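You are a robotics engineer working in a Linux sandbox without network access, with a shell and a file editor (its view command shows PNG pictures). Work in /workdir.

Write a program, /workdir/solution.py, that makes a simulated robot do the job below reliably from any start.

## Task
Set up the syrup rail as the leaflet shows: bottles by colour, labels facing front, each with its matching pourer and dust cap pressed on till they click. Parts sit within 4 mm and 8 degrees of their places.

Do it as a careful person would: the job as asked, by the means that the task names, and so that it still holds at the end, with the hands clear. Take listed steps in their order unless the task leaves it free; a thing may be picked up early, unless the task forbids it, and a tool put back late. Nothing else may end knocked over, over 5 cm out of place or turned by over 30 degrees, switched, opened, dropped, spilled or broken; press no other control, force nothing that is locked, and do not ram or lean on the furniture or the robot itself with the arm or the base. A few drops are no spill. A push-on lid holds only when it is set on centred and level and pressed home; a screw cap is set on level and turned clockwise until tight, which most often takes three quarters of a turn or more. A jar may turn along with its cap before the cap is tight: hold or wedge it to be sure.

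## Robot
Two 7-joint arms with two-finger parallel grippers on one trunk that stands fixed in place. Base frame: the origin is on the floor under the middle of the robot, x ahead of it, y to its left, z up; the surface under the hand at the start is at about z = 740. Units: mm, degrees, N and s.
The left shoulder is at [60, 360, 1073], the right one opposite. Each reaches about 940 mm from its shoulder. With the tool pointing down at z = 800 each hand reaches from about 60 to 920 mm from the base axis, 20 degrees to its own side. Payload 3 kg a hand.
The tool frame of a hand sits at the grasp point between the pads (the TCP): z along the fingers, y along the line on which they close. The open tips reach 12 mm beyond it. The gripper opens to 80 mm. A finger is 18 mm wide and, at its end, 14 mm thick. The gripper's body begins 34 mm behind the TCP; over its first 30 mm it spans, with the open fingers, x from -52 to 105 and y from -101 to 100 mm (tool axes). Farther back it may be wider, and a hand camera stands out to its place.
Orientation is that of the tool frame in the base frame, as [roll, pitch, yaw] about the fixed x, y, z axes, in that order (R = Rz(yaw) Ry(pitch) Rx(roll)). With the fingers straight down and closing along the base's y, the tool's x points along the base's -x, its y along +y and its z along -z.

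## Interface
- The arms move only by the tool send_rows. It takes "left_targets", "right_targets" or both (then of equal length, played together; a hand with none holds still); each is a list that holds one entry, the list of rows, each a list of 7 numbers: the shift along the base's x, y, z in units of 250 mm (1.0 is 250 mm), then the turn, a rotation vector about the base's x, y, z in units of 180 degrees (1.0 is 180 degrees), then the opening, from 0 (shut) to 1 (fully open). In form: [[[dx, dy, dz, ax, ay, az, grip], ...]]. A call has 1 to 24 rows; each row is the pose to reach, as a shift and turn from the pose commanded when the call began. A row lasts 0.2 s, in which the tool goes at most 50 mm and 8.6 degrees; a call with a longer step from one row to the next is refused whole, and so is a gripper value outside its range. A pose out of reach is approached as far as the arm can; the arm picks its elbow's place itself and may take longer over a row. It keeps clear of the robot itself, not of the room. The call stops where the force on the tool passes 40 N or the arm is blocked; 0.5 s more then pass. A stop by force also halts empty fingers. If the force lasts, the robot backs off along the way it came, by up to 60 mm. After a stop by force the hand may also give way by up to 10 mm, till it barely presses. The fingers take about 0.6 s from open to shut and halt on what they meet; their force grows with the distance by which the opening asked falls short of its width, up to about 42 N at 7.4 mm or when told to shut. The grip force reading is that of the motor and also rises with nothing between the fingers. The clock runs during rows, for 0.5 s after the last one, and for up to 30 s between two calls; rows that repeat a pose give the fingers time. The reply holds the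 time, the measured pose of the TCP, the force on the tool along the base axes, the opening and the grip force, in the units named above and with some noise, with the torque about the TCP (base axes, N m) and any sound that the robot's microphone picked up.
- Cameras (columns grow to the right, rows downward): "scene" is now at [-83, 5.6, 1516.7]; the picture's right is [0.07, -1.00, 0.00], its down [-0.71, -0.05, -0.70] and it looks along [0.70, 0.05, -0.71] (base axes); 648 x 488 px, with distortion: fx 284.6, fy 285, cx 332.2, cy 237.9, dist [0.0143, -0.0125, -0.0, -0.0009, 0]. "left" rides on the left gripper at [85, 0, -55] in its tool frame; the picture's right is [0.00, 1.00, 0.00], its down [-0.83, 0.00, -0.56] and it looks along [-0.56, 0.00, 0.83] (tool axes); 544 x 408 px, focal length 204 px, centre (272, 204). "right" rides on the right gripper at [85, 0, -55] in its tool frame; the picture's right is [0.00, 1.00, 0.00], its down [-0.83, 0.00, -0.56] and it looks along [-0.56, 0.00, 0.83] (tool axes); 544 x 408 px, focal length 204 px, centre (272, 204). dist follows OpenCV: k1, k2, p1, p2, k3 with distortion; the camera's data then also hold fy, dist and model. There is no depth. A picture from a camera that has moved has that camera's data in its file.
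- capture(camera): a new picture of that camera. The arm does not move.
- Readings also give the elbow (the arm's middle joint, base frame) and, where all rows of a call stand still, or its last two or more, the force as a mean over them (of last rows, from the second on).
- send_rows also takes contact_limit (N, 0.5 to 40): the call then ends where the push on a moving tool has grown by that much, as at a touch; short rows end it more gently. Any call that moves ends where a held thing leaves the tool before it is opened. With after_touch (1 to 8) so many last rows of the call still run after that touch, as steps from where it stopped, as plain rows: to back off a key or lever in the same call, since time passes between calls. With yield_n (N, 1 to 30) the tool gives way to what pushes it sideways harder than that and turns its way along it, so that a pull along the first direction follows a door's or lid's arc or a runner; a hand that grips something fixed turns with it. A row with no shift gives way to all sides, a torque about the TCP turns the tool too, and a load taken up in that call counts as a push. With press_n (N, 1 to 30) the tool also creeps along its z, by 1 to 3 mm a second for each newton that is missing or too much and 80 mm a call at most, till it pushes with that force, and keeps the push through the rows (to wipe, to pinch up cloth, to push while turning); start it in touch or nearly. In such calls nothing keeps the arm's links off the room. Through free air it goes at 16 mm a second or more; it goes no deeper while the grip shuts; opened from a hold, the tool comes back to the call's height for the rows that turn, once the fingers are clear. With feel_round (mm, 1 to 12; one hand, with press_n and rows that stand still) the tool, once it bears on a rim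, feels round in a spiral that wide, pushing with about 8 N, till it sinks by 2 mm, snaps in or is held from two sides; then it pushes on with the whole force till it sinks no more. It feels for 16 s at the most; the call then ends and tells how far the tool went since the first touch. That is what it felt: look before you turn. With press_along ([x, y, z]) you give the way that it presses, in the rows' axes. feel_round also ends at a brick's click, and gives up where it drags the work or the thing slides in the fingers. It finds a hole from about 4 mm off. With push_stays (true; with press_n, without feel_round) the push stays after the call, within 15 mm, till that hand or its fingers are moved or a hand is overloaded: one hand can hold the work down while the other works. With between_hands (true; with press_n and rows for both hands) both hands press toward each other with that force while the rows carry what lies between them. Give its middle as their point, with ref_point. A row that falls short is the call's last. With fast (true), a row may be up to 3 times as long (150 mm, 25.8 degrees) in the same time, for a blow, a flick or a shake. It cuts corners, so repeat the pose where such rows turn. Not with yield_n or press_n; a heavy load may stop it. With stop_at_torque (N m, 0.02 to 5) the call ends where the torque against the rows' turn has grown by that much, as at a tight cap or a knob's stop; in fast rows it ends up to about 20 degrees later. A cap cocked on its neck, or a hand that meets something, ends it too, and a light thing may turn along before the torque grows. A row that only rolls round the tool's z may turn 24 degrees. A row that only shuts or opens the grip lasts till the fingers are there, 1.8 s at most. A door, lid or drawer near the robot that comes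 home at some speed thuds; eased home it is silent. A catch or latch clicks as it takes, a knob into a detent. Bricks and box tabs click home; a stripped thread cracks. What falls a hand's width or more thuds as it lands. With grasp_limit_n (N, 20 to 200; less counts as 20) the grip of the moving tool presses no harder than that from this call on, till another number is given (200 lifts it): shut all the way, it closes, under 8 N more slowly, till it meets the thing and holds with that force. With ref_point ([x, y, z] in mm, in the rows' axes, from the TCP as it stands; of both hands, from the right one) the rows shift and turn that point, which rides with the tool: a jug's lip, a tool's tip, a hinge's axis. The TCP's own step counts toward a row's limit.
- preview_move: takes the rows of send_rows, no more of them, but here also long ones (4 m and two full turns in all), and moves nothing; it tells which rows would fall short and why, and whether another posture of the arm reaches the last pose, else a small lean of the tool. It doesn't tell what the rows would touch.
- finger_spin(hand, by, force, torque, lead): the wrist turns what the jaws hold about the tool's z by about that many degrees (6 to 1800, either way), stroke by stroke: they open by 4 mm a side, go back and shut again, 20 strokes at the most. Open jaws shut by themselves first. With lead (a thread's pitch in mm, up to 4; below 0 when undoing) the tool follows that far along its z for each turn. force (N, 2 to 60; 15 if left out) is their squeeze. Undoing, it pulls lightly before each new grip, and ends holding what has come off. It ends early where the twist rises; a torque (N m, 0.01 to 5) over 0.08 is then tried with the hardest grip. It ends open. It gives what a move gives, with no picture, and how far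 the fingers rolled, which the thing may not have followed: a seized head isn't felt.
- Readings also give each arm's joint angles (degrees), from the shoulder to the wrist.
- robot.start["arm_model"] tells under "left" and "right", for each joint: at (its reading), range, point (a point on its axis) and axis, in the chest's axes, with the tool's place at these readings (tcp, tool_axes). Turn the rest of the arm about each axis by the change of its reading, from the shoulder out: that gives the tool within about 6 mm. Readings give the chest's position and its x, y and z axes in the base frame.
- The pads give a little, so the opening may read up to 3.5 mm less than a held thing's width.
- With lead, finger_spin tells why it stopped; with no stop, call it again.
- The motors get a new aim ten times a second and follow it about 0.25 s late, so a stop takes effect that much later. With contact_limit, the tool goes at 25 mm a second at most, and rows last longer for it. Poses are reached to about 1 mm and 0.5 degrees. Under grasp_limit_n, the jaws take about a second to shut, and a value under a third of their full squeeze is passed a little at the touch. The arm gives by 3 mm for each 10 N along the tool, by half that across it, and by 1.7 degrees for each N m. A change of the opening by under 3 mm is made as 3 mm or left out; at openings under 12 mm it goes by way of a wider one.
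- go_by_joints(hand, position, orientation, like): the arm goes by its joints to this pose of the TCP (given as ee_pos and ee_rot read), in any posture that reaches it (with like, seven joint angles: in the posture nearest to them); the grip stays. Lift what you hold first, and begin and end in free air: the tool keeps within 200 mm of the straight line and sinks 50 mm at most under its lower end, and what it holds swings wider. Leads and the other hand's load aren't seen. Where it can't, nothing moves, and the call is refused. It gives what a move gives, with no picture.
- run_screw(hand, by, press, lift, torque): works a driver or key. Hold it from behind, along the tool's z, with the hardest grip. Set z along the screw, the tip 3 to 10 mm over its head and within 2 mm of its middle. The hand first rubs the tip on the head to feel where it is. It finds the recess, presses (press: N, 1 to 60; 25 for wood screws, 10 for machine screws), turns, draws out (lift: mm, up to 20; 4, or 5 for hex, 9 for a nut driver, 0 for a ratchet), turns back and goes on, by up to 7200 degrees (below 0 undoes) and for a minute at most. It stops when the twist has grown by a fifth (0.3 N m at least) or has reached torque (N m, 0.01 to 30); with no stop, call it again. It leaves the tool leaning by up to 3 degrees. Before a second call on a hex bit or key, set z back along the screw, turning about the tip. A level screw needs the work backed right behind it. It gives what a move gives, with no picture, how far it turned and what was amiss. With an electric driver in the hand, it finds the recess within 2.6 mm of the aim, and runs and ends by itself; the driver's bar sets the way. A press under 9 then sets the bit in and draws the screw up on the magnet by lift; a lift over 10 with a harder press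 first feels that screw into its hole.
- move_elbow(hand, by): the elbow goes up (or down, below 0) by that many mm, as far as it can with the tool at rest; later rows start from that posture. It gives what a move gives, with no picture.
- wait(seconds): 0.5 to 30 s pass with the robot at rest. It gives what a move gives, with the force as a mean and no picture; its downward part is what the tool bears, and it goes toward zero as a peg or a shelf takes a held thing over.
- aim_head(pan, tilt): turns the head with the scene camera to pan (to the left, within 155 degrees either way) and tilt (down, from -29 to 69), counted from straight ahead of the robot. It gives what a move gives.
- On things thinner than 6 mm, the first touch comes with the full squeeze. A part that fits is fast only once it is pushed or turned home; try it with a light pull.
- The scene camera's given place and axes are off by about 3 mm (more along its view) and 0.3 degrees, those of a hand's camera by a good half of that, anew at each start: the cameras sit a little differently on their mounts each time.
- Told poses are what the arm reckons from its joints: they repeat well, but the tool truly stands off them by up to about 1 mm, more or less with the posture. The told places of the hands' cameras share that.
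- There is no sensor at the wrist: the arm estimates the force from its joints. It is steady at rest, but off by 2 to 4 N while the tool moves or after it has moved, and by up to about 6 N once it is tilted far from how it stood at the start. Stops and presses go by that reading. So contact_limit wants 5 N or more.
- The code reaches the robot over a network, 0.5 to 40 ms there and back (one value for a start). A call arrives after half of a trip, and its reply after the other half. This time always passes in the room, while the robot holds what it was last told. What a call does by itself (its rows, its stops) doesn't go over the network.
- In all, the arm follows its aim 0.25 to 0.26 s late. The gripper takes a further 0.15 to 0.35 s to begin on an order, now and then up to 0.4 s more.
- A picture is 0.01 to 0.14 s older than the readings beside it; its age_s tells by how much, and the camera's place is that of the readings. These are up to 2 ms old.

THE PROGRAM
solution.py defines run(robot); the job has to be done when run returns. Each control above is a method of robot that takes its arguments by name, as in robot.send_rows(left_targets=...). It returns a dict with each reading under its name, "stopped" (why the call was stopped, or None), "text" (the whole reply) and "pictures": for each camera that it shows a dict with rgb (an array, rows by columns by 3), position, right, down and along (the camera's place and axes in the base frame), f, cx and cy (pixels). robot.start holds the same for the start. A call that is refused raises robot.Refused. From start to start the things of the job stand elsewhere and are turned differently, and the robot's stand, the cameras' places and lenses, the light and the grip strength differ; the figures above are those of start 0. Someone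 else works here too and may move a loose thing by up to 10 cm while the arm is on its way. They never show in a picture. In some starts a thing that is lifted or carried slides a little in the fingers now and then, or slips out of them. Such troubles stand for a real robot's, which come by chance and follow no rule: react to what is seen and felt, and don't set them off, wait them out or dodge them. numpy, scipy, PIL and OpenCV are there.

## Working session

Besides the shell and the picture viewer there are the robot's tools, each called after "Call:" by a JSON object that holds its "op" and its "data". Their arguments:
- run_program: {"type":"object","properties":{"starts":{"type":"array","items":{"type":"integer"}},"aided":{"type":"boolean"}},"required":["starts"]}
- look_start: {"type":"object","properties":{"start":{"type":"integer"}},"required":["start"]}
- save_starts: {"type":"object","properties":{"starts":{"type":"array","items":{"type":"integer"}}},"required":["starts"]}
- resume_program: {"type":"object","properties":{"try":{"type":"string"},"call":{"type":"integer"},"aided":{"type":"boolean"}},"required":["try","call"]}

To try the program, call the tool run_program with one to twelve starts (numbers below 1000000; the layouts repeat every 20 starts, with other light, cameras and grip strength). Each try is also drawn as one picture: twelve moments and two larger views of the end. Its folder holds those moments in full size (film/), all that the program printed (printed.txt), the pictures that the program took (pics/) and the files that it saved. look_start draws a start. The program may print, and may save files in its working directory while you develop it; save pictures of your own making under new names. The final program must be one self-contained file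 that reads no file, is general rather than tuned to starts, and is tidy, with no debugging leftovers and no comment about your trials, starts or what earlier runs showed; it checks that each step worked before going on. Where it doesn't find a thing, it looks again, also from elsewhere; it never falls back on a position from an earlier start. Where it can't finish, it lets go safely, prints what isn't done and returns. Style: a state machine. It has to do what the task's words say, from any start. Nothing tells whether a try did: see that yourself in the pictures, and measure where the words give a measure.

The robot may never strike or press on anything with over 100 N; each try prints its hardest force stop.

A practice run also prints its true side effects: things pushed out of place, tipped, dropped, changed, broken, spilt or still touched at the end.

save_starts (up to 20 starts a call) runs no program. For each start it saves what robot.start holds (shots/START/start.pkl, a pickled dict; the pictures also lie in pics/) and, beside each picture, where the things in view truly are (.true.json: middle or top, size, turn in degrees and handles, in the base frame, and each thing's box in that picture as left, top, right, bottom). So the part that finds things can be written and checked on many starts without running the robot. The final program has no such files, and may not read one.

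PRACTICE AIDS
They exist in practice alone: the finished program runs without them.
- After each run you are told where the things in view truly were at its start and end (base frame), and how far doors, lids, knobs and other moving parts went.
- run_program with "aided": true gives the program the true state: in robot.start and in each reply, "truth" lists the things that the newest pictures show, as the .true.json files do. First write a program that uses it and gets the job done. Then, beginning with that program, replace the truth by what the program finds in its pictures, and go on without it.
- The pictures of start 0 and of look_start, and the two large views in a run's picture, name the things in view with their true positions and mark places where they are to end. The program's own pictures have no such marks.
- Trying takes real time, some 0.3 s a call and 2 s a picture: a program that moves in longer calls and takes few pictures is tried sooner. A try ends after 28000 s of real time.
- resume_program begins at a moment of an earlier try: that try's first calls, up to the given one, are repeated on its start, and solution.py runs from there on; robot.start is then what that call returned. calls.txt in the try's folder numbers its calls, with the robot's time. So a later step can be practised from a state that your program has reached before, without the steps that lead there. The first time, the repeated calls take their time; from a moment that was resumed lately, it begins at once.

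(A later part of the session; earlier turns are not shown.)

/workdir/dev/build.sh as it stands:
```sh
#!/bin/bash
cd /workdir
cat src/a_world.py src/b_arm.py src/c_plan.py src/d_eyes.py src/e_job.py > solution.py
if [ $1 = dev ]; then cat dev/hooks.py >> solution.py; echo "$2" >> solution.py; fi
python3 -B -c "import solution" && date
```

```bash
cd /workdir; cat src/d_eyes.py
```

```text
# --------------------------------------------------------------------------------------
# Seeing: things are found by their colour, and measured by laying their edges on a picture
# --------------------------------------------------------------------------------------

# The middle and the reach of each hue, with the table taken for white.
HUES = {"red": (-6, 20), "yellow": (49, 13), "green": (130, 30), "blue": (222, 20), "purple": (270, 24),
        "wood": (26, 12)}
GRID_STEP = 6.0
TABLE_GRID = np.stack(np.meshgrid(np.arange(250.0, 1100.0, GRID_STEP), np.arange(-620.0, 720.0, GRID_STEP),
                                  [TABLE_Z], indexing="ij"), -1)[:, :, 0]
PAD_OUTLINE = np.array([(9, 1, 9.6), (9, 9, 9.6), (9, 9, -4.9), (-9, 9, -4.9), (-9, 1, -4.9)])
# The edges that a part shows. Outlines of its pieces: (height, radius) pairs, shade, pixels between samples.
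SILHOUETTES = {
    "bottle": [(((143.7, 13.7), (168, 13.7)), "glass", 1.5), (((4, 25.9), (108, 25.9), (140, 13.5)), "glass", 4)],
    "pourer": [(((0, 14.4), (10.5, 14.3)), "own", 2), (((50.1, 2.5),), "black", 1)],
    "cap": [(((0.3, 7.8), (22, 7.8), (24.2, 6.3), (25.7, 3)), "own", 2)],
}
# More of them, which tell a part that lies from one that stands.
FALLEN_SILHOUETTES = {
    "bottle": [],
    "pourer": [(((-18.5, 6.6), (-1, 7.6)), "black", 2), (((16, 4), (50, 4)), "glass", 2)],
    "cap": [],
}
# Rings on it: height, radius, whether the shade lies above (1) or below (-1), shade, pixels between samples.
RINGS = {
    "bottle": [(168.1, 13.4, 1, "glass", 1.5), (154.5, 13.8, -1, "own", 1), (143.9, 13.8, 1, "own", 1.5),
               (104, 26.2, 1, "own", 4), (85, 26.2, -1, "own", 4), (65.5, 26.2, 1, "own", 4)],
    "pourer": [(-18.5, 6.4, 1, "black", 2)],
    "cap": [],
}
# Rings (height, radius) that lie inside a part's own colour from wherever it is seen.
PATCHES = {"bottle": ((75, 15), (112, 15), (125, 12), (148, 8)), "pourer": ((5, 10), (9, 10)),
           "cap": ((6, 3), (13, 3), (20, 3))}
LEAST_SUPPORT = {"pads": 0.4, "block": 0.3, "part": 0.19, "held": 0.07}
LEAST_COLOURING = 0.35
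SLIDE_PROOF = {"bottle": 1.12, "pourer": 1.35, "cap": 1.5}  # how much better a part must fit to count as slid
TAG_POINTS = np.array(list(itertools.product(np.linspace(-22, 22, 9), [-38.5], (14, 18, 26, 30))))
LABEL_RADIUS, LABEL_REACH = 26.2, 82.5
LABEL_HEIGHTS = np.r_[89.0:101.0:6j, 68.0:82.0:6j, 51.0:62.0:6j]  # on its pale top, coloured band and pale foot


def ramp(value, none, full):
    return np.clip((value - none) / (full - none), 0.0, 1.0)


def blocked(boxes, eye, points):
    """Which of the points lie behind or in one of the boxes, seen from the eye."""
    with np.errstate(divide="ignore", invalid="ignore"):
        shares = (boxes.reshape(-1, 3, 2) - eye[:, None]) / (points - eye)[..., None, :, None]
    enter, leave = shares.min(-1).max(-1), shares.max(-1).min(-1)
    return ((0 < enter) & (enter < leave) & (enter < 1)).any(-1)


class View:
    """A picture with its camera, and with the gripper that is in the way."""

    def __init__(self, picture, arm, whites):
        self.eye = np.array(picture["position"], float)
        self.axes = np.array([picture["right"], picture["down"], picture["along"]], float)
        self.focal = np.array([picture["f"], picture.get("fy", picture["f"])])
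        self.centre = np.array([picture["cx"], picture["cy"]]) - 0.5
        self.distortion = picture.get("dist")
        self.gripper = None
        if arm:
            self.eye = arm.place + arm.axes @ (CAMERA_PLACE + arm.camera_shift)
            self.gripper, self.gap = Thing(arm.place, arm.axes), arm.gap
        self.rgb = cv2.GaussianBlur(np.asarray(picture["rgb"], np.float32), (0, 0), 0.6)
        if arm not in whites:
            table = TABLE_GRID[20:-20:3, 20:-20:3]
            whites[arm] = np.median(self.sample(self.rgb, self.project(table))[self.sees(table)], 0)
        self.rgb /= whites[arm]
        self.shades = {}

    def project(self, points):
        local = (points - self.eye) @ self.axes.T
        flat = local[..., :2] / np.maximum(local[..., 2:], 1.0)
        if self.distortion is not None:
            k1, k2, p1, p2, k3 = self.distortion
            square = (flat ** 2).sum(-1, keepdims=True)
            flat = (flat * (1 + square * (k1 + square * (k2 + square * k3)) + 2 * flat @ [[p2], [p1]])
                    + square * [p2, p1])
        return (self.centre + self.focal * flat).astype(np.float32)

    @staticmethod
    def sample(image, pixels):
        values = cv2.remap(image, pixels.reshape(-1, pixels.shape[-2], 2), None, cv2.INTER_LINEAR,
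                           borderMode=cv2.BORDER_REPLICATE)
        return values.reshape(pixels.shape[:-1] + image.shape[2:])

    def sees(self, points, things=()):
        """Which points are in the picture, and hidden neither by the gripper nor by one of the things."""
        pixels = self.project(points)
        seen = ((pixels > 2) & (pixels < np.array(self.rgb.shape[1::-1]) - 3)).all(-1)
        screens = [thing.screen(self.eye) for thing in things]
        if self.gripper:
            boxes = gripper_boxes(self.gap + 3.0)[:6]
            screens.append((self.gripper, np.vstack([boxes, boxes * [1, 1, -1, -1, 1, 1]])))
        for thing, boxes in screens:
            seen[seen] = ~blocked(boxes, thing.local(self.eye), thing.local(points[seen]))
        return seen

    def shade(self, name):
        """How well each pixel fits a colour or a material, from 0 to 1."""
        if name not in self.shades:
            hue, saturation, value = cv2.split(cv2.cvtColor(self.rgb, cv2.COLOR_RGB2HSV))
            strength = saturation * value / (value + 0.3)
            if name in HUES:
                middle, reach = HUES[name]
                shade = ramp(abs(wrap(hue - middle)), reach, reach / 2) * ramp(strength, 0.12, 0.26)
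            elif name == "black":
                shade = ramp(value, 0.5, 0.3) * ramp(strength, 0.2, 0.12)
            else:
                cool = ramp((self.rgb[..., 2] - self.rgb[..., 0]) / value.clip(0.1), 0.02, 0.08)
                light = ramp(value, 0.9, 1.1)
                shade = cool * ramp(strength, 0.2, 0.14) * (light if name == "paper" else 1 - light)
            self.shades[name] = shade.astype(np.float32)
        return self.shades[name]

    def contrast(self, points, normals, shade):
        """How much of an edge there is at each point; with a shade, that is to be on its inner side."""
        pixels = self.project(points)
        step = self.sample(self.rgb, pixels - normals) - self.sample(self.rgb, pixels + normals)
        size = np.sqrt(np.einsum("...i,...i", step, step))
        contrast = size / (size + 0.3)
        if shade:
            inner, outer = (self.sample(self.shade(shade), pixels + reach * normals) for reach in (-2.5, 2.5))
            contrast *= inner * (1.0 - 0.7 * outer)
        return contrast

    def edge(self, line, shade, spacing, others):
        """The points of a line that can be seen, with normals that point to its right."""
        lengths = np.linalg.norm(np.diff(self.project(line), axis=0), axis=1).clip(1e-3, 400.0)
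        way = np.concatenate([[0.0], np.cumsum(lengths)])
        marks = np.linspace(0.0, way[-1], int(way[-1] / spacing) + 2)
        line = np.column_stack([np.interp(marks, way, column) for column in line.T])
        points, along = (line[1:] + line[:-1]) / 2, np.diff(self.project(line), axis=0) + 1e-6
        seen = self.sees(points, others)
        return points[seen], (unit(along)[seen, ::-1] * [-1, 1]).astype(np.float32), shade


def silhouette(view, part, outline):
    """The outline of a convex turned body, with the body on its left."""
    points = part.points(np.vstack([ring(height, radius, 48) for height, radius in outline]))
    order = cv2.convexHull(view.project(points), clockwise=True, returnPoints=False)[:, 0]
    return points[np.append(order, order[0])]


def near_arc(view, part, height, radius):
    """The side of a ring that faces the camera; what lies above it is on its left."""
    eye = part.local(view.eye)
    reach = 0.9 * math.degrees(math.acos(min(radius / np.hypot(*eye[:2]), 0.99)))
    return part.points(heading(bearing(eye) + np.linspace(-reach, reach, 25)) * radius + UP * height)


def lines_of(view, thing):
    """The lines that a thing shows: each with the shade on its left, if any, and the pixels between its samples."""
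    if isinstance(thing, Leaflet):
        return [(thing.points(thing.face[[0, 1, 2, 3, 0]]), "paper", 4)]
    if isinstance(thing, Block):
        rim = ring(RAIL_SIZE[2], POCKET_RADIUS, 48)[np.arange(49) % 48]
        rims = [rim + [x, 0, 0] for x in POCKETS if thing.size == RAIL_SIZE]
        return [(thing.points(line), None, 3) for line in [thing.face[[0, 1, 2, 3, 0]], *rims]]
    if not isinstance(thing, Part):
        return [(thing.points((PAD_OUTLINE + [0, view.gap / 2, 0]) * [1, side, 1])[::-side], "black", 2)
                for side in (1, -1)]
    shades = {"own": thing.colour, "black": "black", "glass": None}
    pieces = SILHOUETTES[thing.kind] + (FALLEN_SILHOUETTES[thing.kind] if thing.disturbed or thing.fallen else [])
    return ([(silhouette(view, thing, outline), shades[shade], spacing) for outline, shade, spacing in pieces]
            + [(near_arc(view, thing, height, radius)[::side], shades[shade], spacing)
               for height, radius, side, shade, spacing in RINGS[thing.kind]])


def edges_of(view, thing, others):
    if type(thing) is Thing:
        view = copy.copy(view)
        view.gripper = None
    edges = [view.edge(*line, others) for line in lines_of(view, thing)]
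    return [edge for edge in edges if len(edge[0])]


def fit(views, thing, moves, others=(), pivot=None):
    """Lays a thing's edges on the pictures. Returns it so moved, and the mean contrast under its edges.

    Each move is a shift and a turn about the pivot, as far as the thing may be off either way.
    """
    moves, support = np.array(moves, float), 0.0
    for scope in (1.0, 0.0):
        edges = [(view, *edge) for view in views for edge in edges_of(view, thing, others)]
        count = sum(len(points) for _, points, _, _ in edges)
        if count < 12:
            return thing, 0.0
        centre = thing.base if pivot is None else pivot

        def motions(amounts):
            twists = np.atleast_2d(amounts) @ moves
            turns = Rotation.from_rotvec(twists[:, 3:], degrees=True).as_matrix()
            return turns, centre + twists[:, :3] - turns @ centre

        def carried(points, amounts):
            turns, shifts = motions(amounts)
            return points @ turns.transpose(0, 2, 1) + shifts[:, None]

        def merit(amounts):
            return sum(view.contrast(carried(points, amounts), normals, shade).sum(1)
                       for view, points, normals, shade in edges) / count * (1 - 0.01 * (amounts ** 2).sum(-1))

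        pixels = np.hstack([view.project(carried(points, np.eye(len(moves)) / 10)) - view.project(points)
                            for view, points, _, _ in edges])
        span = 10 * np.sqrt((pixels ** 2).sum(2).mean(1)).clip(0.1)
        grid = np.array(list(itertools.product(*(np.arange(-n, n + 1) / max(n, 1)
                                                 for n in np.ceil(scope * span / 1.6)))))
        best = grid[np.argmax(np.concatenate([merit(batch) for batch in np.array_split(grid, len(grid) // 500 + 1)]))]
        simplex = best + np.vstack([np.zeros(len(moves)), np.diag(0.8 / span)])
        result = minimize(lambda amounts: -merit(amounts)[0], best, method="Nelder-Mead",
                          options={"initial_simplex": simplex, "xatol": 0.03 / span.max(), "fatol": 1.0})
        (turn,), (shift,) = motions(result.x)
        thing, support = thing.moved(turn @ thing.base + shift, turn @ thing.frame), -result.fun
    return thing, support


def shifts(*vectors):
    return [(*vector, 0, 0, 0) for vector in vectors]


def level_moves(shift, turn=0.0):
    return shifts((shift, 0, 0), (0, shift, 0)) + [(0, 0, 0, 0, 0, turn)] * (turn > 0)


def evidence(views, shade, points, others=()):
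    """How well each point fits a shade, as a mean over the views that show it."""
    seen = np.array([view.sees(points, others) for view in views])
    values = np.array([view.sample(view.shade(shade), view.project(points)) for view in views])
    return (values * seen).sum(0) / seen.sum(0).clip(1)


def scan(views, marks, turns):
    """The place on the table and the frame at which marks fit best. A mark is a shade, its points and a weight."""
    layers = {(shade, z): evidence(views, shade, TABLE_GRID + z * UP)
              for shade, points, _ in marks for z in np.unique(points[:, 2])}
    found = []
    for turn in turns:
        score = sum(weight / len(points) * np.roll(layers[shade, z], -step[:2], (0, 1))
                    for shade, points, weight in marks
                    for step, z in zip(np.rint(points @ spin(turn).T / GRID_STEP).astype(int), points[:, 2]))
        found.append((score.max(), TABLE_GRID.reshape(-1, 3)[score.argmax()], spin(turn)))
    return max(found, key=lambda entry: entry[0])[1:]


def face_pattern(corners):
    """Points just inside and just outside a rectangle."""
    sides = corners[[1, 3]] - corners[0]
    halves = np.linalg.norm(sides, axis=1) / 2
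    inside, outside = (np.array(list(itertools.product(*(np.linspace(-1, 1, 7)[:, None] * (halves + margin)).T)))
                       for margin in (-8.0, 14.0))
    outside = outside[(abs(outside) > halves).any(1)]
    return [(corners.mean(0) + points @ unit(sides)).round() for points in (inside, outside)]


def label_of(views, bottle, others):
    """The way that a bottle's label faces, and whether one of its ends was seen squarely enough to be sure."""
    angles = np.arange(0.0, 360.0, 0.5)
    points = bottle.points(heading(angles) * LABEL_RADIUS + LABEL_HEIGHTS[:, None, None] * UP)
    cover, slope, ends = np.zeros((3, len(angles)))
    for view in views:
        squarely = (unit(bottle.local(view.eye) * [1, 1, 0] - heading(angles) * LABEL_RADIUS) * heading(angles)).sum(1)
        seen = view.sees(points, others).all(0) & (squarely > 0.4)
        above, band, below = view.sample(view.rgb.min(2), view.project(points)).reshape(3, -1, len(angles)).mean(1)
        stripe = (above + below) / 2 - band
        strength = (np.minimum(above, below) - band) / (above + 0.05)
        cover += (2.0 * ramp(strength, 0.0, 0.3) - 1.0) * squarely * seen
        clear = np.roll(seen, 16) & np.roll(seen, -16) & (squarely > 0.65)
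        slope += gaussian_filter1d(stripe, 6.0, order=1, mode="wrap") * clear
        ends += (np.roll(strength, -16) - np.roll(strength, 16)) * clear
    reach = round(2 * LABEL_REACH)
    match = (abs(wrap(angles - angles[:, None])) < LABEL_REACH) @ cover
    rough = angles[np.argmax(gaussian_filter1d(match, 6.0, mode="wrap"))]
    best = np.argmax((np.roll(slope, reach) - np.roll(slope, -reach)) * (abs(wrap(angles - rough)) < 12.0))
    step = (np.roll(ends, reach) - np.roll(ends, -reach))[best]
    return bottle.facing + (angles[best] if step > 0.15 else rough), step > 0.35


def patch_of(part):
    return np.vstack([ring(height, radius, 6) for height, radius in PATCHES[part.kind]])


def colouring(views, part, others, least_seen=0.3):
    """The share of a part's coloured patch that has its colour; NaN if too little is in view to tell."""
    points = part.points(patch_of(part))
    seen = np.any([view.sees(points, others) for view in views], 0)
    return evidence(views, part.colour, points, others)[seen].mean() if seen.mean() > least_seen else math.nan


def tags_of(views, rail, others):
    """The place of each colour's tag on the rail's -y side, and how distinct the faintest one is."""
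    points = rail.points(TAG_POINTS + np.outer(POCKETS, [1, 0, 0])[:, None])
    sums = sum((view.sample(view.rgb, view.project(points)) * view.sees(points, [rail, *others])[..., None]).sum(1)
               for view in views)
    tints = unit(sums + 1.0) @ heading(np.array([0.0, 120.0, 240.0]))
    matches = heading(np.array([HUES[colour][0] for colour in COLOURS], float)) @ (tints - tints.mean(0)).T
    _, order = linear_sum_assignment(matches, maximize=True)
    return {colour: POCKETS[i] for colour, i in zip(COLOURS, order)}, matches[range(len(order)), order].min()


class Eyes:
    """Takes the pictures and keeps the world up to date with them."""

    def __init__(self, robot, world):
        self.robot, self.world = robot, world
        self.whites = {}

    def look(self, arm=None):
        """A view from a hand's camera, or from the head's. The pads show how a hand's camera sits on its mount."""
        camera = arm.side if arm else "scene"
        picture = self.robot.capture(camera=camera)["pictures"][camera]
        view = View(picture, arm, self.whites)
        if arm and not arm.camera_shift.any():
            pads, support = fit([view], view.gripper, shifts(*6.0 * np.eye(3)))
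            if support > LEAST_SUPPORT["pads"]:
                arm.camera_shift = -view.gripper.local(pads.base)
                view = View(picture, arm, self.whites)
        return view

    def locate(self, views, thing, reach, guesses=None):
        """Measures where a thing is, within reach of its known place or of a guess. Returns whether it is there."""
        others, is_part = self.world.things(thing), isinstance(thing, Part)

        def fit_part(guess):
            found, support = fit(views, guess, level_moves(reach, 16.0 * guess.lies), others, guess.middle)
            strayed = np.linalg.norm(found.middle - guess.middle) > 1.5 * reach
            wrong = strayed or found.overlaps(others) or colouring(views, found, others) < LEAST_COLOURING
            return found, 0.0 if wrong else support

        fits = [fit_part(guess) if is_part else fit(views, guess, level_moves(reach, reach / 4), others)
                for guess in ([thing] if guesses is None else guesses)]
        found, support = max(fits, key=lambda entry: entry[1], default=(None, 0.0))
        if support < LEAST_SUPPORT["part" if is_part else "block"]:
            return False
        thing.base, thing.frame = found.base, found.frame
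        if is_part:
            thing.fallen = thing.lies
        return True

    def find_block(self, views, block, shade):
        """Looks all over the table for the rail, the tray or the leaflet. Returns whether it was found.

        What is seated in the rail hides much of it, but shows where it is, and goes along if it was moved.
        """
        world, before, known = self.world, copy.copy(block), block.base is not None
        seated = {part: copy.copy(part) for part in world.parts.values() if part.done and block is world.rail}

        def take_along(moved):
            for part, old in seated.items():
                base = moved.points(before.local(old.base))
                stays = np.linalg.norm(base - old.base) < 6.0
                part.base, part.frame = (old.base, old.frame) if stays else (base, spin(moved.facing - 90.0))

        inside, outside = face_pattern(block.face)
        marks = [(shade, inside, 1.0), (shade, outside, -0.7)]
        marks += [(part.colour, block.local(part.points(patch_of(part))).round(), 0.4)
                  for part in seated if part.kind == "bottle"]
        turns = block.facing + np.arange(-88.0, 90.0, 4.0) if known else np.arange(0.0, 360.0, 4.0)
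        guess = block.moved(*scan(views, marks, turns))
        take_along(guess)
        found = self.locate(views, block, 14.0, [guess] + [block] * known)
        take_along(block)
        return found

    def find_part(self, views, part):
        """Looks all over the table for a part. Returns whether it was found."""
        others, reach, guesses = self.world.things(part), part.radius + 6.0, []
        for posture in part.postures():
            patch, places = posture.points(patch_of(part)), self.world.settled(part, TABLE_GRID)
            places = places[evidence(views, part.colour, places + patch.mean(0)) > 0.2]
            scores = evidence(views, part.colour, places[:, None] + patch, others).mean(1) if len(places) else []
            for _ in range(2 if posture.lies else 4):
                if np.max(scores, initial=0.0) > LEAST_COLOURING:
                    place = places[scores.argmax()]
                    guesses.append(posture.moved(place + posture.base, posture.frame))
                    scores[np.linalg.norm(places - place, axis=1) < reach] = 0.0
        return self.locate(views, part, reach, guesses)

    def absent(self, views, parts):
        """Those of the parts whose colour the views show not to be at their places."""
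        return [part for part in parts if part.base is not None
                and colouring(views, part, self.world.things(part), least_seen=0.8) < LEAST_COLOURING / 2]

    def read_tags(self, views):
        """Finds the rail's front, and which pocket takes which colour. Returns whether the tags were legible."""
        rail = self.world.rail
        for frame in (rail.frame, rail.frame @ spin(180.0)):
            pockets, faintest = tags_of(views, rail.moved(rail.base, frame), self.world.things(rail))
            if faintest > 0.03:
                rail.frame, self.world.pockets = frame, pockets
                return True
        return False

    def read_label(self, views, bottle):
        """Turns a bottle's frame to its label. Returns whether a sure reading bore out the one before."""
        facing, sure = label_of(views, bottle, self.world.things(bottle))
        if sure or not bottle.label_known:
            bottle.label_known = sure and abs(wrap(facing - bottle.facing)) < 25.0
            bottle.frame = spin(facing)
        return sure and bottle.label_known

    def locate_in_hand(self, view, arm):
        """Measures how far the held part has slid in the fingers. Returns whether it is there."""
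        part, across = arm.held, arm.axes[:, 1]
        others, ahead = self.world.things(part), np.cross(across, UP)
        kept, kept_support = fit([view], part, shifts(1.5 * ahead, across), others)
        fits = [fit([view], part.moved(kept.base - drop * UP, part.frame), shifts(8.0 * ahead, 2.5 * UP), others)
                for drop in range(-5, 26, 5)]
        slid, slid_support = max((entry for entry in fits if entry[0].within_pads(arm.place)),
                                 key=lambda entry: entry[1], default=(kept, 0.0))
        if slid_support > SLIDE_PROOF[part.kind] * kept_support and np.linalg.norm(slid.base - part.base) > 2.5:
            part.base = slid.base
            arm.hold(part)
        return max(kept_support, slid_support) > LEAST_SUPPORT["held"]
```

Call:
{"op": "run_program", "data": {"starts": [132,133,135,136], "aided": true}}

```text
start 132: the program ran to its end; ended at 1367 s after 738 calls; force stops 0; side effects: none; picture: runs/024_start132/film.png
truly, at the start (base frame, mm): syrup rail middle [716.0, 108.0, 762.0], turned -101.0 degrees; small grenadine bottle middle [548.0, 250.0, 824.0], turned -84.0 degrees; small mint bottle middle [796.0, 446.0, 824.0], turned -126.0 degrees; small banana bottle middle [856.0, 303.0, 824.0], turned -42.0 degrees; small curacao bottle middle [455.0, 314.0, 824.0], turned -35.0 degrees; small violet bottle middle [584.0, 471.0, 824.0], turned -38.0 degrees; red pourer middle [660.0, -152.0, 780.0], turned -87.0 degrees; red dust cap middle [560.0, -220.0, 777.0], turned -87.0 degrees; green pourer middle [505.0, -161.0, 780.0], turned -87.0 degrees; green dust cap middle [716.0, -211.0, 777.0], turned -87.0 degrees; yellow pourer middle [712.0, -149.0, 780.0], turned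 -87.0 degrees; yellow dust cap middle [508.0, -223.0, 777.0], turned -87.0 degrees; blue pourer middle [557.0, -158.0, 780.0], turned -87.0 degrees; blue dust cap middle [612.0, -217.0, 777.0], turned -87.0 degrees; purple pourer middle [609.0, -155.0, 780.0], turned -87.0 degrees; purple dust cap middle [664.0, -214.0, 777.0], turned -87.0 degrees
truly, at the end (base frame, mm): syrup rail middle [716.0, 108.0, 762.0], turned -101.0 degrees; small grenadine bottle middle [743.0, 244.0, 830.0], turned -102.0 degrees; small mint bottle middle [731.0, 176.0, 830.0], turned -101.0 degrees; small banana bottle middle [715.0, 107.0, 830.0], turned -101.0 degrees; small curacao bottle middle [703.0, 39.0, 830.0], turned -102.0 degrees; small violet bottle middle [689.0, -30.0, 830.0], turned -101.0 degrees; red pourer middle [743.0, 244.0, 930.0], turned 67.0 degrees; red dust cap middle [743.0, 244.0, 960.0], turned -53.0 degrees; green pourer middle [731.0, 176.0, 930.0], turned -23.0 degrees; green dust cap middle [731.0, 176.0, 960.0], turned 98.0 degrees; yellow pourer middle [715.0, 107.0, 930.0], turned 112.0 degrees; yellow dust cap middle [715.0, 107.0, 960.0], turned -67.0 degrees; blue pourer middle [703.0, 39.0, 930.0], turned -83.0 degrees; blue dust cap middle [703.0, 39.0, 960.0], turned -74.0 degrees; purple pourer middle [689.0, -30.0, 930.0], turned -113.0 degrees; purple dust cap middle [689.0, -30.0, 960.0], turned -75.0 degrees
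The syrup rail is set up.
cpu 441 s, 169 pictures

start 133: the program ran to its end; ended at 1274 s after 708 calls; force stops 0; side effects: none; picture: runs/024_start133/film.png
truly, at the start (base frame, mm): syrup rail middle [612.0, 82.0, 762.0], turned 171.0 degrees; small grenadine bottle middle [642.0, 204.0, 824.0], turned -86.0 degrees; small mint bottle middle [757.0, 345.0, 824.0], turned -114.0 degrees; small banana bottle middle [849.0, 178.0, 824.0], turned -93.0 degrees; small curacao bottle middle [531.0, 196.0, 824.0], turned -113.0 degrees; small violet bottle middle [631.0, 330.0, 824.0], turned -78.0 degrees; red pourer middle [566.0, -168.0, 780.0], turned -88.0 degrees; red dust cap middle [464.0, -233.0, 777.0], turned -88.0 degrees; green pourer middle [410.0, -173.0, 780.0], turned -88.0 degrees; green dust cap middle [620.0, -228.0, 777.0], turned -88.0 degrees; yellow pourer middle [618.0, -166.0, 780.0], turned -88.0 degrees; yellow dust cap middle [412.0, -235.0, 777.0], turned -88.0 degrees; blue pourer middle [462.0, -171.0, 780.0], turned -88.0 degrees; blue dust cap middle [516.0, -232.0, 777.0], turned -88.0 degrees; purple pourer middle [514.0, -170.0, 780.0], turned -88.0 degrees; purple dust cap middle [568.0, -230.0, 777.0], turned -88.0 degrees
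truly, at the end (base frame, mm): syrup rail middle [612.0, 82.0, 762.0], turned 171.0 degrees; small grenadine bottle middle [751.0, 59.0, 830.0], turned 170.0 degrees; small mint bottle middle [681.0, 70.0, 830.0], turned 171.0 degrees; small banana bottle middle [613.0, 82.0, 830.0], turned 171.0 degrees; small curacao bottle middle [544.0, 92.0, 830.0], turned 171.0 degrees; small violet bottle middle [474.0, 103.0, 830.0], turned 171.0 degrees; red pourer middle [751.0, 59.0, 930.0], turned -82.0 degrees; red dust cap middle [751.0, 59.0, 960.0], turned -67.0 degrees; green pourer middle [681.0, 70.0, 930.0], turned -81.0 degrees; green dust cap middle [681.0, 70.0, 960.0], turned -67.0 degrees; yellow pourer middle [613.0, 82.0, 930.0], turned -67.0 degrees; yellow dust cap middle [613.0, 82.0, 960.0], turned -74.0 degrees; blue pourer middle [544.0, 92.0, 930.0], turned -83.0 degrees; blue dust cap middle [544.0, 92.0, 960.0], turned -75.0 degrees; purple pourer middle [474.0, 103.0, 930.0], turned -83.0 degrees; purple dust cap middle [474.0, 103.0, 960.0], turned -59.0 degrees
The syrup rail is set up.
cpu 430 s, 163 pictures

start 135: the program ran to its end; ended at 1242 s after 687 calls; force stops 0; side effects: none; picture: runs/024_start135/film.png
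truly, at the start (base frame, mm): syrup rail middle [703.0, 141.0, 762.0], turned 96.0 degrees; small grenadine bottle middle [589.0, 276.0, 824.0], turned -68.0 degrees; small mint bottle middle [767.0, 509.0, 824.0], turned -126.0 degrees; small banana bottle middle [656.0, 401.0, 824.0], turned -48.0 degrees; small curacao bottle middle [570.0, 373.0, 824.0], turned -112.0 degrees; small violet bottle middle [632.0, 502.0, 824.0], turned -25.0 degrees; red pourer middle [699.0, -158.0, 780.0], turned -109.0 degrees; red dust cap middle [580.0, -183.0, 777.0], turned -109.0 degrees; green pourer middle [551.0, -107.0, 780.0], turned -109.0 degrees; green dust cap middle [727.0, -234.0, 777.0], turned -109.0 degrees; yellow pourer middle [748.0, -175.0, 780.0], turned -109.0 degrees; yellow dust cap middle [531.0, -166.0, 777.0], turned -109.0 degrees; blue pourer middle [600.0, -124.0, 780.0], turned -109.0 degrees; blue dust cap middle [629.0, -200.0, 777.0], turned -109.0 degrees; purple pourer middle [649.0, -141.0, 780.0], turned -109.0 degrees; purple dust cap middle [678.0, -217.0, 777.0], turned -109.0 degrees
truly, at the end (base frame, mm): syrup rail middle [703.0, 141.0, 762.0], turned 96.0 degrees; small grenadine bottle middle [719.0, 1.0, 830.0], turned 95.0 degrees; small mint bottle middle [713.0, 70.0, 830.0], turned 97.0 degrees; small banana bottle middle [704.0, 141.0, 830.0], turned 95.0 degrees; small curacao bottle middle [696.0, 209.0, 830.0], turned 96.0 degrees; small violet bottle middle [689.0, 280.0, 830.0], turned 96.0 degrees; red pourer middle [719.0, 1.0, 930.0], turned -88.0 degrees; red dust cap middle [719.0, 1.0, 960.0], turned -89.0 degrees; green pourer middle [713.0, 70.0, 930.0], turned -102.0 degrees; green dust cap middle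 [713.0, 70.0, 960.0], turned -86.0 degrees; yellow pourer middle [704.0, 141.0, 930.0], turned 32.0 degrees; yellow dust cap middle [704.0, 141.0, 960.0], turned -89.0 degrees; blue pourer middle [696.0, 209.0, 930.0], turned -87.0 degrees; blue dust cap middle [696.0, 209.0, 960.0], turned 63.0 degrees; purple pourer middle [689.0, 280.0, 930.0], turned -103.0 degrees; purple dust cap middle [689.0, 280.0, 960.0], turned 106.0 degrees
The syrup rail is set up.
cpu 333 s, 146 pictures

start 136: the program ran to its end; ended at 1521 s after 790 calls; force stops 0; side effects: none; picture: runs/024_start136/film.png
truly, at the start (base frame, mm): syrup rail middle [745.0, 167.0, 762.0], turned 2.0 degrees; small grenadine bottle middle [557.0, 275.0, 824.0], turned -62.0 degrees; small mint bottle middle [682.0, 487.0, 824.0], turned -113.0 degrees; small banana bottle middle [758.0, 311.0, 824.0], turned -92.0 degrees; small curacao bottle middle [418.0, 324.0, 824.0], turned 131.0 degrees; small violet bottle middle [559.0, 370.0, 824.0], turned 49.0 degrees; red pourer middle [605.0, -90.0, 780.0], turned -82.0 degrees; red dust cap middle [510.0, -166.0, 777.0], turned -82.0 degrees; green pourer middle [450.0, -111.0, 780.0], turned -82.0 degrees; green dust cap middle [665.0, -145.0, 777.0], turned -82.0 degrees; yellow pourer middle [656.0, -83.0, 780.0], turned -82.0 degrees; yellow dust cap middle [459.0, -173.0, 777.0], turned -82.0 degrees; blue pourer middle [502.0, -104.0, 780.0], turned -82.0 degrees; blue dust cap middle [562.0, -159.0, 777.0], turned -82.0 degrees; purple pourer middle [553.0, -97.0, 780.0], turned -82.0 degrees; purple dust cap middle [613.0, -152.0, 777.0], turned -82.0 degrees
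truly, at the end (base frame, mm): syrup rail middle [745.0, 167.0, 762.0], turned 2.0 degrees; small grenadine bottle middle [606.0, 162.0, 830.0], turned 3.0 degrees; small mint bottle middle [676.0, 163.0, 830.0], turned 3.0 degrees; small banana bottle middle [746.0, 166.0, 830.0], turned 2.0 degrees; small curacao bottle middle [816.0, 169.0, 830.0], turned 3.0 degrees; small violet bottle middle [886.0, 173.0, 830.0], turned 3.0 degrees; red pourer middle [606.0, 162.0, 930.0], turned -65.0 degrees; red dust cap middle [606.0, 162.0, 960.0], turned -63.0 degrees; green pourer middle [676.0, 163.0, 930.0], turned -50.0 degrees; green dust cap middle [676.0, 163.0, 960.0], turned -50.0 degrees; yellow pourer middle [746.0, 166.0, 930.0], turned -65.0 degrees; yellow dust cap middle [746.0, 166.0, 960.0], turned -69.0 degrees; blue pourer middle [816.0, 169.0, 930.0], turned -64.0 degrees; blue dust cap middle [816.0, 169.0, 960.0], turned -94.0 degrees; purple pourer middle [886.0, 173.0, 930.0], turned 116.0 degrees; purple dust cap middle [886.0, 173.0, 960.0], turned -125.0 degrees
The syrup rail is set up.
cpu 554 s, 182 pictures
```

```bash
cd /workdir; for s in 132 133 135 136; do echo == $s; grep '^!!' runs/024_start$s/debug.txt | cut -c1-130; done; dev/build.sh dev "DROP={'bottle':.2,'pourer':.5,'cap':.3}; OPEN=True; DROP_ROWS=3; SEED=1; NPRINT=0"
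```

```text
== 132
!! INJECTED belief shift rail [41.  -4.6  0. ]
!! INJECTED no way to rest
!! carry, blue bottle: its place is not where it was
!! INJECTED belief shift purple bottle [75.2 30.7  0. ]
!! INJECTED belief shift red bottle [2.1 8.  0. ]
!! approach, purple bottle: not where it was
!! INJECTED belief shift yellow bottle [ 18.9 -73.5   0. ]
!! approach, yellow bottle: not where it was
!! INJECTED belief shift tray [-89.   34.2   0. ]
!! approach, purple pourer: not where it was
!! INJECTED belief shift rail [-38.   41.6   0. ]
!! carry, green pourer: its place is not where it was
!! INJECTED belief shift red pourer [-66.5  33.3   0. ]
!! approach, red pourer: not where it was
!! INJECTED belief shift red cap [-22.2   7.8   0. ]
!! INJECTED belief shift yellow cap [43.7 41.6  0. ]
!! INJECTED belief shift rail [28.2 86.6  0. ]
!! approach, yellow cap: not where it was
!! INJECTED belief shift red cap [49.2 35.6  0. ]
!! approach, red cap: not where it was
!! The syrup rail is set up.
!! cpu 441 s, 169 pictures
== 133
!! INJECTED no way to rest
!! INJECTED belief shift red bottle [ -2.4 -18.6   0. ]
!! INJECTED belief shift rail [-10.5 -78.8   0. ]
!! carry, red bottle: its place is not where it was
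!! INJECTED belief shift green bottle [-69.2  41.3   0. ]
!! INJECTED belief shift yellow bottle [-67.9 -11.6   0. ]
!! approach, green bottle: not where it was
!! read_label, yellow bottle: not where it was
!! INJECTED belief shift purple bottle [-17.7   5.1   0. ]
!! INJECTED belief shift tray [-51.1 -11.7   0. ]
!! approach, green pourer: not where it was
!! INJECTED belief shift rail [ -4.  -75.2   0. ]
!! carry, blue pourer: its place is not where it was
!! INJECTED belief shift red cap [  8.6 -15.2   0. ]
!! INJECTED belief shift yellow cap [-53.7  50.5   0. ]
!! INJECTED belief shift rail [ -3.1 -27.1   0. ]
!! carry, yellow cap: its place is not where it was
!! The syrup rail is set up.
!! cpu 430 s, 163 pictures
== 135
!! INJECTED belief shift rail [77.9 32.   0. ]
!! carry, red bottle: its place is not where it was
!! INJECTED no way to rest
!! INJECTED belief shift yellow bottle [ -3.6 -12.3   0. ]
!! INJECTED belief shift yellow bottle [59.7 19.9  0. ]
!! approach, yellow bottle: not where it was
!! INJECTED belief shift green pourer [-87.7 -27.6   0. ]
!! INJECTED belief shift tray [-32.9 -77.3   0. ]
!! approach, green pourer: not where it was
!! INJECTED belief shift rail [14.9 36.5  0. ]
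!! carry, blue pourer: its place is not where it was
!! INJECTED belief shift yellow cap [-60.6  21.3   0. ]
!! INJECTED belief shift rail [-49.2  60.7   0. ]
!! carry, yellow cap: its place is not where it was
!! INJECTED belief shift purple cap [-16.6  11.    0. ]
!! The syrup rail is set up.
!! cpu 333 s, 146 pictures
== 136
!! INJECTED no way to rest
!! INJECTED belief shift purple bottle [ 7.9 -6.8  0. ]
!! INJECTED belief shift rail [33.4 11.4  0. ]
!! INJECTED belief shift blue bottle [43.2 18.2  0. ]
!! INJECTED belief shift red bottle [ -6.8 -34.6   0. ]
!! approach, blue bottle: not where it was
!! approach, blue bottle: the red bottle is not where it was
!! INJECTED belief shift yellow bottle [83.7 50.4  0. ]
!! approach, yellow bottle: not where it was
!! INJECTED belief shift green bottle [-59.2 -59.1   0. ]
!! approach, green bottle: not where it was
!! INJECTED belief shift tray [-29.7  70.8   0. ]
!! approach, blue pourer: not where it was
!! INJECTED belief shift green pourer [-38.8   5.4   0. ]
!! INJECTED belief shift rail [-23.1   2.8   0. ]
!! INJECTED belief shift red pourer [-66.5  25.7   0. ]
!! approach, red pourer: not where it was
!! INJECTED belief shift red cap [-98.2  11.    0. ]
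!! approach, blue cap: the red cap is not where it was
!! INJECTED belief shift rail [39.1 17.5  0. ]
!! carry, yellow cap: its place is not where it was
!! INJECTED belief shift red cap [ 11.5 -95.4   0. ]
!! approach, red cap: not where it was
!! The syrup rail is set up.
!! cpu 554 s, 182 pictures
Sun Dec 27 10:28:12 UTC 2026
```

Call:
{"op": "run_program", "data": {"starts": [127,129,130,137], "aided": true}}

```text
start 127: the program ran to its end; ended at 1349 s after 741 calls; force stops 0; side effects: none; picture: runs/025_start127/film.png
truly, at the start (base frame, mm): syrup rail middle [676.0, 33.0, 762.0], turned -91.0 degrees; small grenadine bottle middle [696.0, 291.0, 824.0], turned -63.0 degrees; small mint bottle middle [763.0, 381.0, 824.0], turned -142.0 degrees; small banana bottle middle [892.0, 165.0, 824.0], turned -52.0 degrees; small curacao bottle middle [536.0, 257.0, 824.0], turned -109.0 degrees; small violet bottle middle [525.0, 361.0, 824.0], turned -43.0 degrees; red pourer middle [768.0, -242.0, 780.0], turned -87.0 degrees; red dust cap middle [668.0, -310.0, 777.0], turned -87.0 degrees; green pourer middle [612.0, -251.0, 780.0], turned -87.0 degrees; green dust cap middle [824.0, -301.0, 777.0], turned -87.0 degrees; yellow pourer middle [820.0, -239.0, 780.0], turned -87.0 degrees; yellow dust cap middle [616.0, -313.0, 777.0], turned -87.0 degrees; blue pourer middle [664.0, -248.0, 780.0], turned -87.0 degrees; blue dust cap middle [720.0, -307.0, 777.0], turned -87.0 degrees; purple pourer middle [716.0, -245.0, 780.0], turned -87.0 degrees; purple dust cap middle [772.0, -304.0, 777.0], turned -87.0 degrees
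truly, at the end (base frame, mm): syrup rail middle [676.0, 33.0, 762.0], turned -91.0 degrees; small grenadine bottle middle [677.0, 172.0, 830.0], turned -92.0 degrees; small mint bottle middle [679.0, 101.0, 830.0], turned -92.0 degrees; small banana bottle middle [677.0, 33.0, 830.0], turned -91.0 degrees; small curacao bottle middle [675.0, -38.0, 830.0], turned -92.0 degrees; small violet bottle middle [674.0, -108.0, 830.0], turned -92.0 degrees; red pourer middle [677.0, 172.0, 930.0], turned 120.0 degrees; red dust cap middle [677.0, 172.0, 960.0], turned 127.0 degrees; green pourer middle [679.0, 101.0, 930.0], turned 29.0 degrees; green dust cap middle [679.0, 101.0, 960.0], turned -41.0 degrees; yellow pourer middle [677.0, 33.0, 930.0], turned 97.0 degrees; yellow dust cap middle [677.0, 33.0, 960.0], turned -84.0 degrees; blue pourer middle [675.0, -38.0, 930.0], turned -87.0 degrees; blue dust cap middle [675.0, -38.0, 960.0], turned 100.0 degrees; purple pourer middle [674.0, -108.0, 930.0], turned -28.0 degrees; purple dust cap middle [674.0, -108.0, 960.0], turned -57.0 degrees
The syrup rail is set up.
cpu 338 s, 148 pictures

start 129: the program ran to its end; ended at 1041 s after 635 calls; force stops 0; side effects: none; picture: runs/025_start129/film.png
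truly, at the start (base frame, mm): syrup rail middle [614.0, 185.0, 762.0], turned -9.0 degrees; small grenadine bottle middle [652.0, 349.0, 824.0], turned -76.0 degrees; small mint bottle middle [779.0, 503.0, 824.0], turned -127.0 degrees; small banana bottle middle [760.0, 323.0, 824.0], turned -73.0 degrees; small curacao bottle middle [490.0, 364.0, 824.0], turned -106.0 degrees; small violet bottle middle [574.0, 455.0, 824.0], turned -57.0 degrees; red pourer middle [612.0, 5.0, 780.0], turned -63.0 degrees; red dust cap middle [548.0, -98.0, 777.0], turned -63.0 degrees; green pourer middle [473.0, -67.0, 780.0], turned -63.0 degrees; green dust cap middle [686.0, -26.0, 777.0], turned -63.0 degrees; yellow pourer middle [658.0, 29.0, 780.0], turned -63.0 degrees; yellow dust cap middle [502.0, -122.0, 777.0], turned -63.0 degrees; blue pourer middle [519.0, -43.0, 780.0], turned -63.0 degrees; blue dust cap middle [594.0, -74.0, 777.0], turned -63.0 degrees; purple pourer middle [566.0, -19.0, 780.0], turned -63.0 degrees; purple dust cap middle [640.0, -50.0, 777.0], turned -63.0 degrees
truly, at the end (base frame, mm): syrup rail middle [614.0, 185.0, 762.0], turned -9.0 degrees; small grenadine bottle middle [476.0, 208.0, 830.0], turned -9.0 degrees; small mint bottle middle [546.0, 195.0, 830.0], turned -8.0 degrees; small banana bottle middle [613.0, 187.0, 830.0], turned -9.0 degrees; small curacao bottle middle [684.0, 175.0, 830.0], turned -9.0 degrees; small violet bottle middle [753.0, 164.0, 830.0], turned -8.0 degrees; red pourer middle [476.0, 208.0, 930.0], turned -56.0 degrees; red dust cap middle [476.0, 208.0, 960.0], turned -45.0 degrees; green pourer middle [546.0, 195.0, 930.0], turned -41.0 degrees; green dust cap middle [546.0, 195.0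, 960.0], turned -52.0 degrees; yellow pourer middle [613.0, 187.0, 930.0], turned -2.0 degrees; yellow dust cap middle [613.0, 187.0, 960.0], turned -72.0 degrees; blue pourer middle [684.0, 175.0, 930.0], turned 61.0 degrees; blue dust cap middle [684.0, 175.0, 960.0], turned -72.0 degrees; purple pourer middle [753.0, 164.0, 930.0], turned 37.0 degrees; purple dust cap middle [753.0, 164.0, 960.0], turned -57.0 degrees
The syrup rail is set up.
cpu 225 s, 127 pictures

start 130: the program ran to its end; ended at 874 s after 544 calls; force stops 0; side effects: none; picture: runs/025_start130/film.png
truly, at the start (base frame, mm): syrup rail middle [708.0, 101.0, 762.0], turned -89.0 degrees; small grenadine bottle middle [694.0, 332.0, 824.0], turned -67.0 degrees; small mint bottle middle [765.0, 475.0, 824.0], turned -101.0 degrees; small banana bottle middle [839.0, 332.0, 824.0], turned -160.0 degrees; small curacao bottle middle [601.0, 341.0, 824.0], turned -83.0 degrees; small violet bottle middle [623.0, 449.0, 824.0], turned -80.0 degrees; red pourer middle [699.0, -203.0, 780.0], turned -112.0 degrees; red dust cap middle [579.0, -222.0, 777.0], turned -112.0 degrees; green pourer middle [554.0, -145.0, 780.0], turned -112.0 degrees; green dust cap middle [724.0, -280.0, 777.0], turned -112.0 degrees; yellow pourer middle [747.0, -222.0, 780.0], turned -112.0 degrees; yellow dust cap middle [531.0, -202.0, 777.0], turned -112.0 degrees; blue pourer middle [602.0, -164.0, 780.0], turned -112.0 degrees; blue dust cap middle [627.0, -241.0, 777.0], turned -112.0 degrees; purple pourer middle [650.0, -183.0, 780.0], turned -112.0 degrees; purple dust cap middle [676.0, -260.0, 777.0], turned -112.0 degrees
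truly, at the end (base frame, mm): syrup rail middle [708.0, 101.0, 762.0], turned -89.0 degrees; small grenadine bottle middle [706.0, 240.0, 830.0], turned -88.0 degrees; small mint bottle middle [708.0, 172.0, 830.0], turned -88.0 degrees; small banana bottle middle [708.0, 102.0, 830.0], turned -88.0 degrees; small curacao bottle middle [710.0, 30.0, 830.0], turned -88.0 degrees; small violet bottle middle [712.0, -39.0, 830.0], turned -90.0 degrees; red pourer middle [706.0, 240.0, 930.0], turned 100.0 degrees; red dust cap middle [706.0, 240.0, 960.0], turned -81.0 degrees; green pourer middle [708.0, 172.0, 930.0], turned -111.0 degrees; green dust cap middle [708.0, 172.0, 960.0], turned -59.0 degrees; yellow pourer middle [708.0, 102.0, 930.0], turned 54.0 degrees; yellow dust cap middle [708.0, 102.0, 960.0], turned -96.0 degrees; blue pourer middle [710.0, 30.0, 930.0], turned 103.0 degrees; blue dust cap middle [710.0, 30.0, 960.0], turned -95.0 degrees; purple pourer middle [712.0, -39.0, 930.0], turned -81.0 degrees; purple dust cap middle [712.0, -39.0, 960.0], turned -95.0 degrees
The syrup rail is set up.
cpu 145 s, 109 pictures

start 137: the program ran to its end; ended at 1284 s after 672 calls; force stops 0; side effects: wj pourer3 on the floor; picture: runs/025_start137/film.png
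truly, at the start (base frame, mm): syrup rail middle [715.0, 209.0, 762.0], turned 27.0 degrees; small grenadine bottle middle [740.0, 400.0, 824.0], turned -65.0 degrees; small mint bottle middle [867.0, 502.0, 824.0], turned -151.0 degrees; small banana bottle middle [824.0, 401.0, 824.0], turned -76.0 degrees; small curacao bottle middle [631.0, 391.0, 824.0], turned -94.0 degrees; small violet bottle middle [643.0, 479.0, 824.0], turned 178.0 degrees; red pourer middle [661.0, -101.0, 780.0], turned -78.0 degrees; red dust cap middle [572.0, -184.0, 777.0], turned -78.0 degrees; green pourer middle [508.0, -134.0, 780.0], turned -78.0 degrees; green dust cap middle [725.0, -151.0, 777.0], turned -78.0 degrees; yellow pourer middle [712.0, -91.0, 780.0], turned -78.0 degrees; yellow dust cap middle [521.0, -194.0, 777.0], turned -78.0 degrees; blue pourer middle [559.0, -123.0, 780.0], turned -78.0 degrees; blue dust cap middle [623.0, -173.0, 777.0], turned -78.0 degrees; purple pourer middle [610.0, -112.0, 780.0], turned -78.0 degrees; purple dust cap middle [674.0, -162.0, 777.0], turned -78.0 degrees
truly, at the end (base frame, mm): syrup rail middle [715.0, 209.0, 762.0], turned 27.0 degrees; small grenadine bottle middle [592.0, 147.0, 830.0], turned 29.0 degrees; small mint bottle middle [652.0, 178.0, 830.0], turned 27.0 degrees; small banana bottle middle [716.0, 211.0, 830.0], turned 28.0 degrees; small curacao bottle middle [778.0, 241.0, 830.0], turned 28.0 degrees; small violet bottle middle [840.0, 274.0, 830.0], turned 27.0 degrees; red pourer middle [592.0, 147.0, 930.0], turned -50.0 degrees; red dust cap middle [592.0, 147.0, 960.0], turned -97.0 degrees; green pourer middle [623.0, -64.0, 760.0], turned -133.0 degrees; green dust cap middle [725.0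, -151.0, 777.0], turned -78.0 degrees; yellow pourer middle [716.0, 211.0, 930.0], turned -100.0 degrees; yellow dust cap middle [716.0, 211.0, 960.0], turned -68.0 degrees; blue dust cap middle [623.0, -173.0, 777.0], turned -78.0 degrees; purple pourer middle [840.0, 274.0, 930.0], turned -51.0 degrees; purple dust cap middle [840.0, 274.0, 960.0], turned -8.0 degrees
Not done: green pourer, blue pourer, green cap, blue cap
cpu 367 s, 137 pictures
```

```bash
cd /workdir; for s in 127 129 130 137; do echo == $s; grep '^!!' runs/025_start$s/debug.txt | cut -c1-130; done; grep -n 'green pourer' runs/025_start137/debug.txt | cut -c1-200 | head -40
```

```text
== 127
!! carry, blue bottle: INJECTED drop in the open
!! recover, blue bottle: not where it was
!! grasp, purple bottle: the left arm was stopped: stopped in row 5 (left hand): the held thing left the tool; the commanded pose 
!! carry, red bottle: INJECTED drop in the open
!! recover, red bottle: not where it was
!! carry, yellow pourer: INJECTED drop in the open
!! recover, yellow pourer: not where it was
!! carry, green pourer: INJECTED drop in the open
!! recover, green pourer: not where it was
!! carry, yellow cap: INJECTED drop in the open
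!! recover, yellow cap: not where it was
!! carry, blue cap: INJECTED drop in the open
!! recover, blue cap: not where it was
!! The syrup rail is set up.
!! cpu 338 s, 148 pictures
== 129
!! carry, red bottle: INJECTED drop in the open
!! carry, purple pourer: INJECTED drop in the open
!! recover, purple pourer: not where it was
!! grasp, purple pourer: the left arm was stopped: stopped in row 5 (left hand): the held thing left the tool; the commanded pose 
!! recover, purple pourer: not where it was
!! carry, blue pourer: INJECTED drop in the open
!! recover, blue pourer: not where it was
!! carry, yellow pourer: INJECTED drop in the open
!! recover, yellow pourer: not where it was
!! carry, yellow pourer: the right arm was stopped: stopped in row 8 (right hand): the held thing left the tool; the commanded pos
!! recover, yellow pourer: not where it was
!! The syrup rail is set up.
!! cpu 225 s, 127 pictures
== 130
!! carry, blue pourer: INJECTED drop in the open
!! recover, blue pourer: not where it was
!! carry, red pourer: INJECTED drop in the open
!! recover, red pourer: not where it was
!! carry, green cap: INJECTED drop in the open
!! recover, green cap: not where it was
!! The syrup rail is set up.
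!! cpu 145 s, 109 pictures
== 137
!! carry, purple bottle: INJECTED drop in the open
!! recover, purple bottle: not where it was
!! carry, blue pourer: INJECTED drop in the open
!! recover, blue pourer: not where it was
!! carry, blue pourer: the left arm was stopped: stopped in row 20 (left hand): the held thing left the tool; the commanded pose i
!! recover, blue pourer: not where it was
!! carry, yellow pourer: INJECTED drop in the open
!! recover, yellow pourer: not where it was
!! carry, green pourer: INJECTED drop in the open
!! recover, green pourer: not where it was
!! carry, red cap: INJECTED drop in the open
!! recover, red cap: not where it was
!! Not done: green pourer, blue pourer, green cap, blue cap
!! cpu 367 s, 137 pictures
40:      locate True green pourer [ 506.7 -133.3  764. ] 0.0 d None ERR [-1.3  0.7 -0.2] s 0.35 0.20
692:#470 t=900 green pourer left pick [ 506.7 -133.3  793.   -45.     0. ] az -18 cost 0 
695:      locate True green pourer [ 508.1 -133.6  764. ] 0.0 d [ 1.3 -0.3  0. ] ERR [ 0.1  0.4 -0.2] s 0.40
703:      locate_in_hand True green pourer [ 508.1 -134.1  809.1] 0.0 d [0. 0. 0.] ERR [ 0.1 -0.1 -0.1] s 0.49 0.49 0.49 0.49 0.29 0.29 0.29 0.26
710:!! carry, green pourer: INJECTED drop in the open
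716:      locate False green pourer [596.8  13.9 740. ] -37.5 d [0. 0. 0.] ERR [-26.2  77.9  -4.2] tilt 65 est 0 s 0.01
717:!! recover, green pourer: not where it was
740:      locate True green pourer [613.2 -50.7 755.3] -56.2 d None ERR [-1.1  0.2 -5.5] tilt 65 est 93 s 0.23 0.21 0.29 0.25 0.22 0.22 0.22 0.22 0.20 0.20 0.19 0.27 0.28 0.32 0.33 0.33 0.32
748:      locate True green pourer [614.7 -46.3 755.3] -71.1 d [1.5 4.4 0. ] ERR [-3.2  2.9 -5.5] tilt 65 est 93 s 0.15 0.16 0.08 0.11 0.09 0.15 0.09 0.15 0.12 0.14 0.12 0.12 0.13 0.13 0.22 0.22 0.23 
794:      locate True green pourer [615.3 -50.4 755.3] -53.9 d [ 0.5 -4.2  0. ] ERR [ 1.5  0.8 -5.5] tilt 65 est 93 s 0.13 0.14 0.13 0.11 0.09 0.10 0.15 0.12 0.13 0.15 0.16 0.14 0.08 0.15 0.10 0.09 0.
803:      locate True green pourer [616.2 -46.  755.3] -74.7 d [1.  4.4 0. ] ERR [-2.6  2.8 -5.5] tilt 65 est 93 s 0.15 0.14 0.25 0.12 0.09 0.15 0.14 0.00 0.14 0.03 0.14 0.13 0.11 0.21 0.26 0.19 0.26 
812:      locate True green pourer [616.3 -46.5 755.3] -73.6 d [ 0.  -0.4  0. ] ERR [-2.3  2.4 -5.5] tilt 65 est 93 s 0.16 0.13 0.11 0.00 0.12 0.09 0.16 0.13 0.05 0.14 0.00 0.14 0.12 0.11 0.22 0.26 0.
987:!! Not done: green pourer, blue pourer, green cap, blue cap
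```

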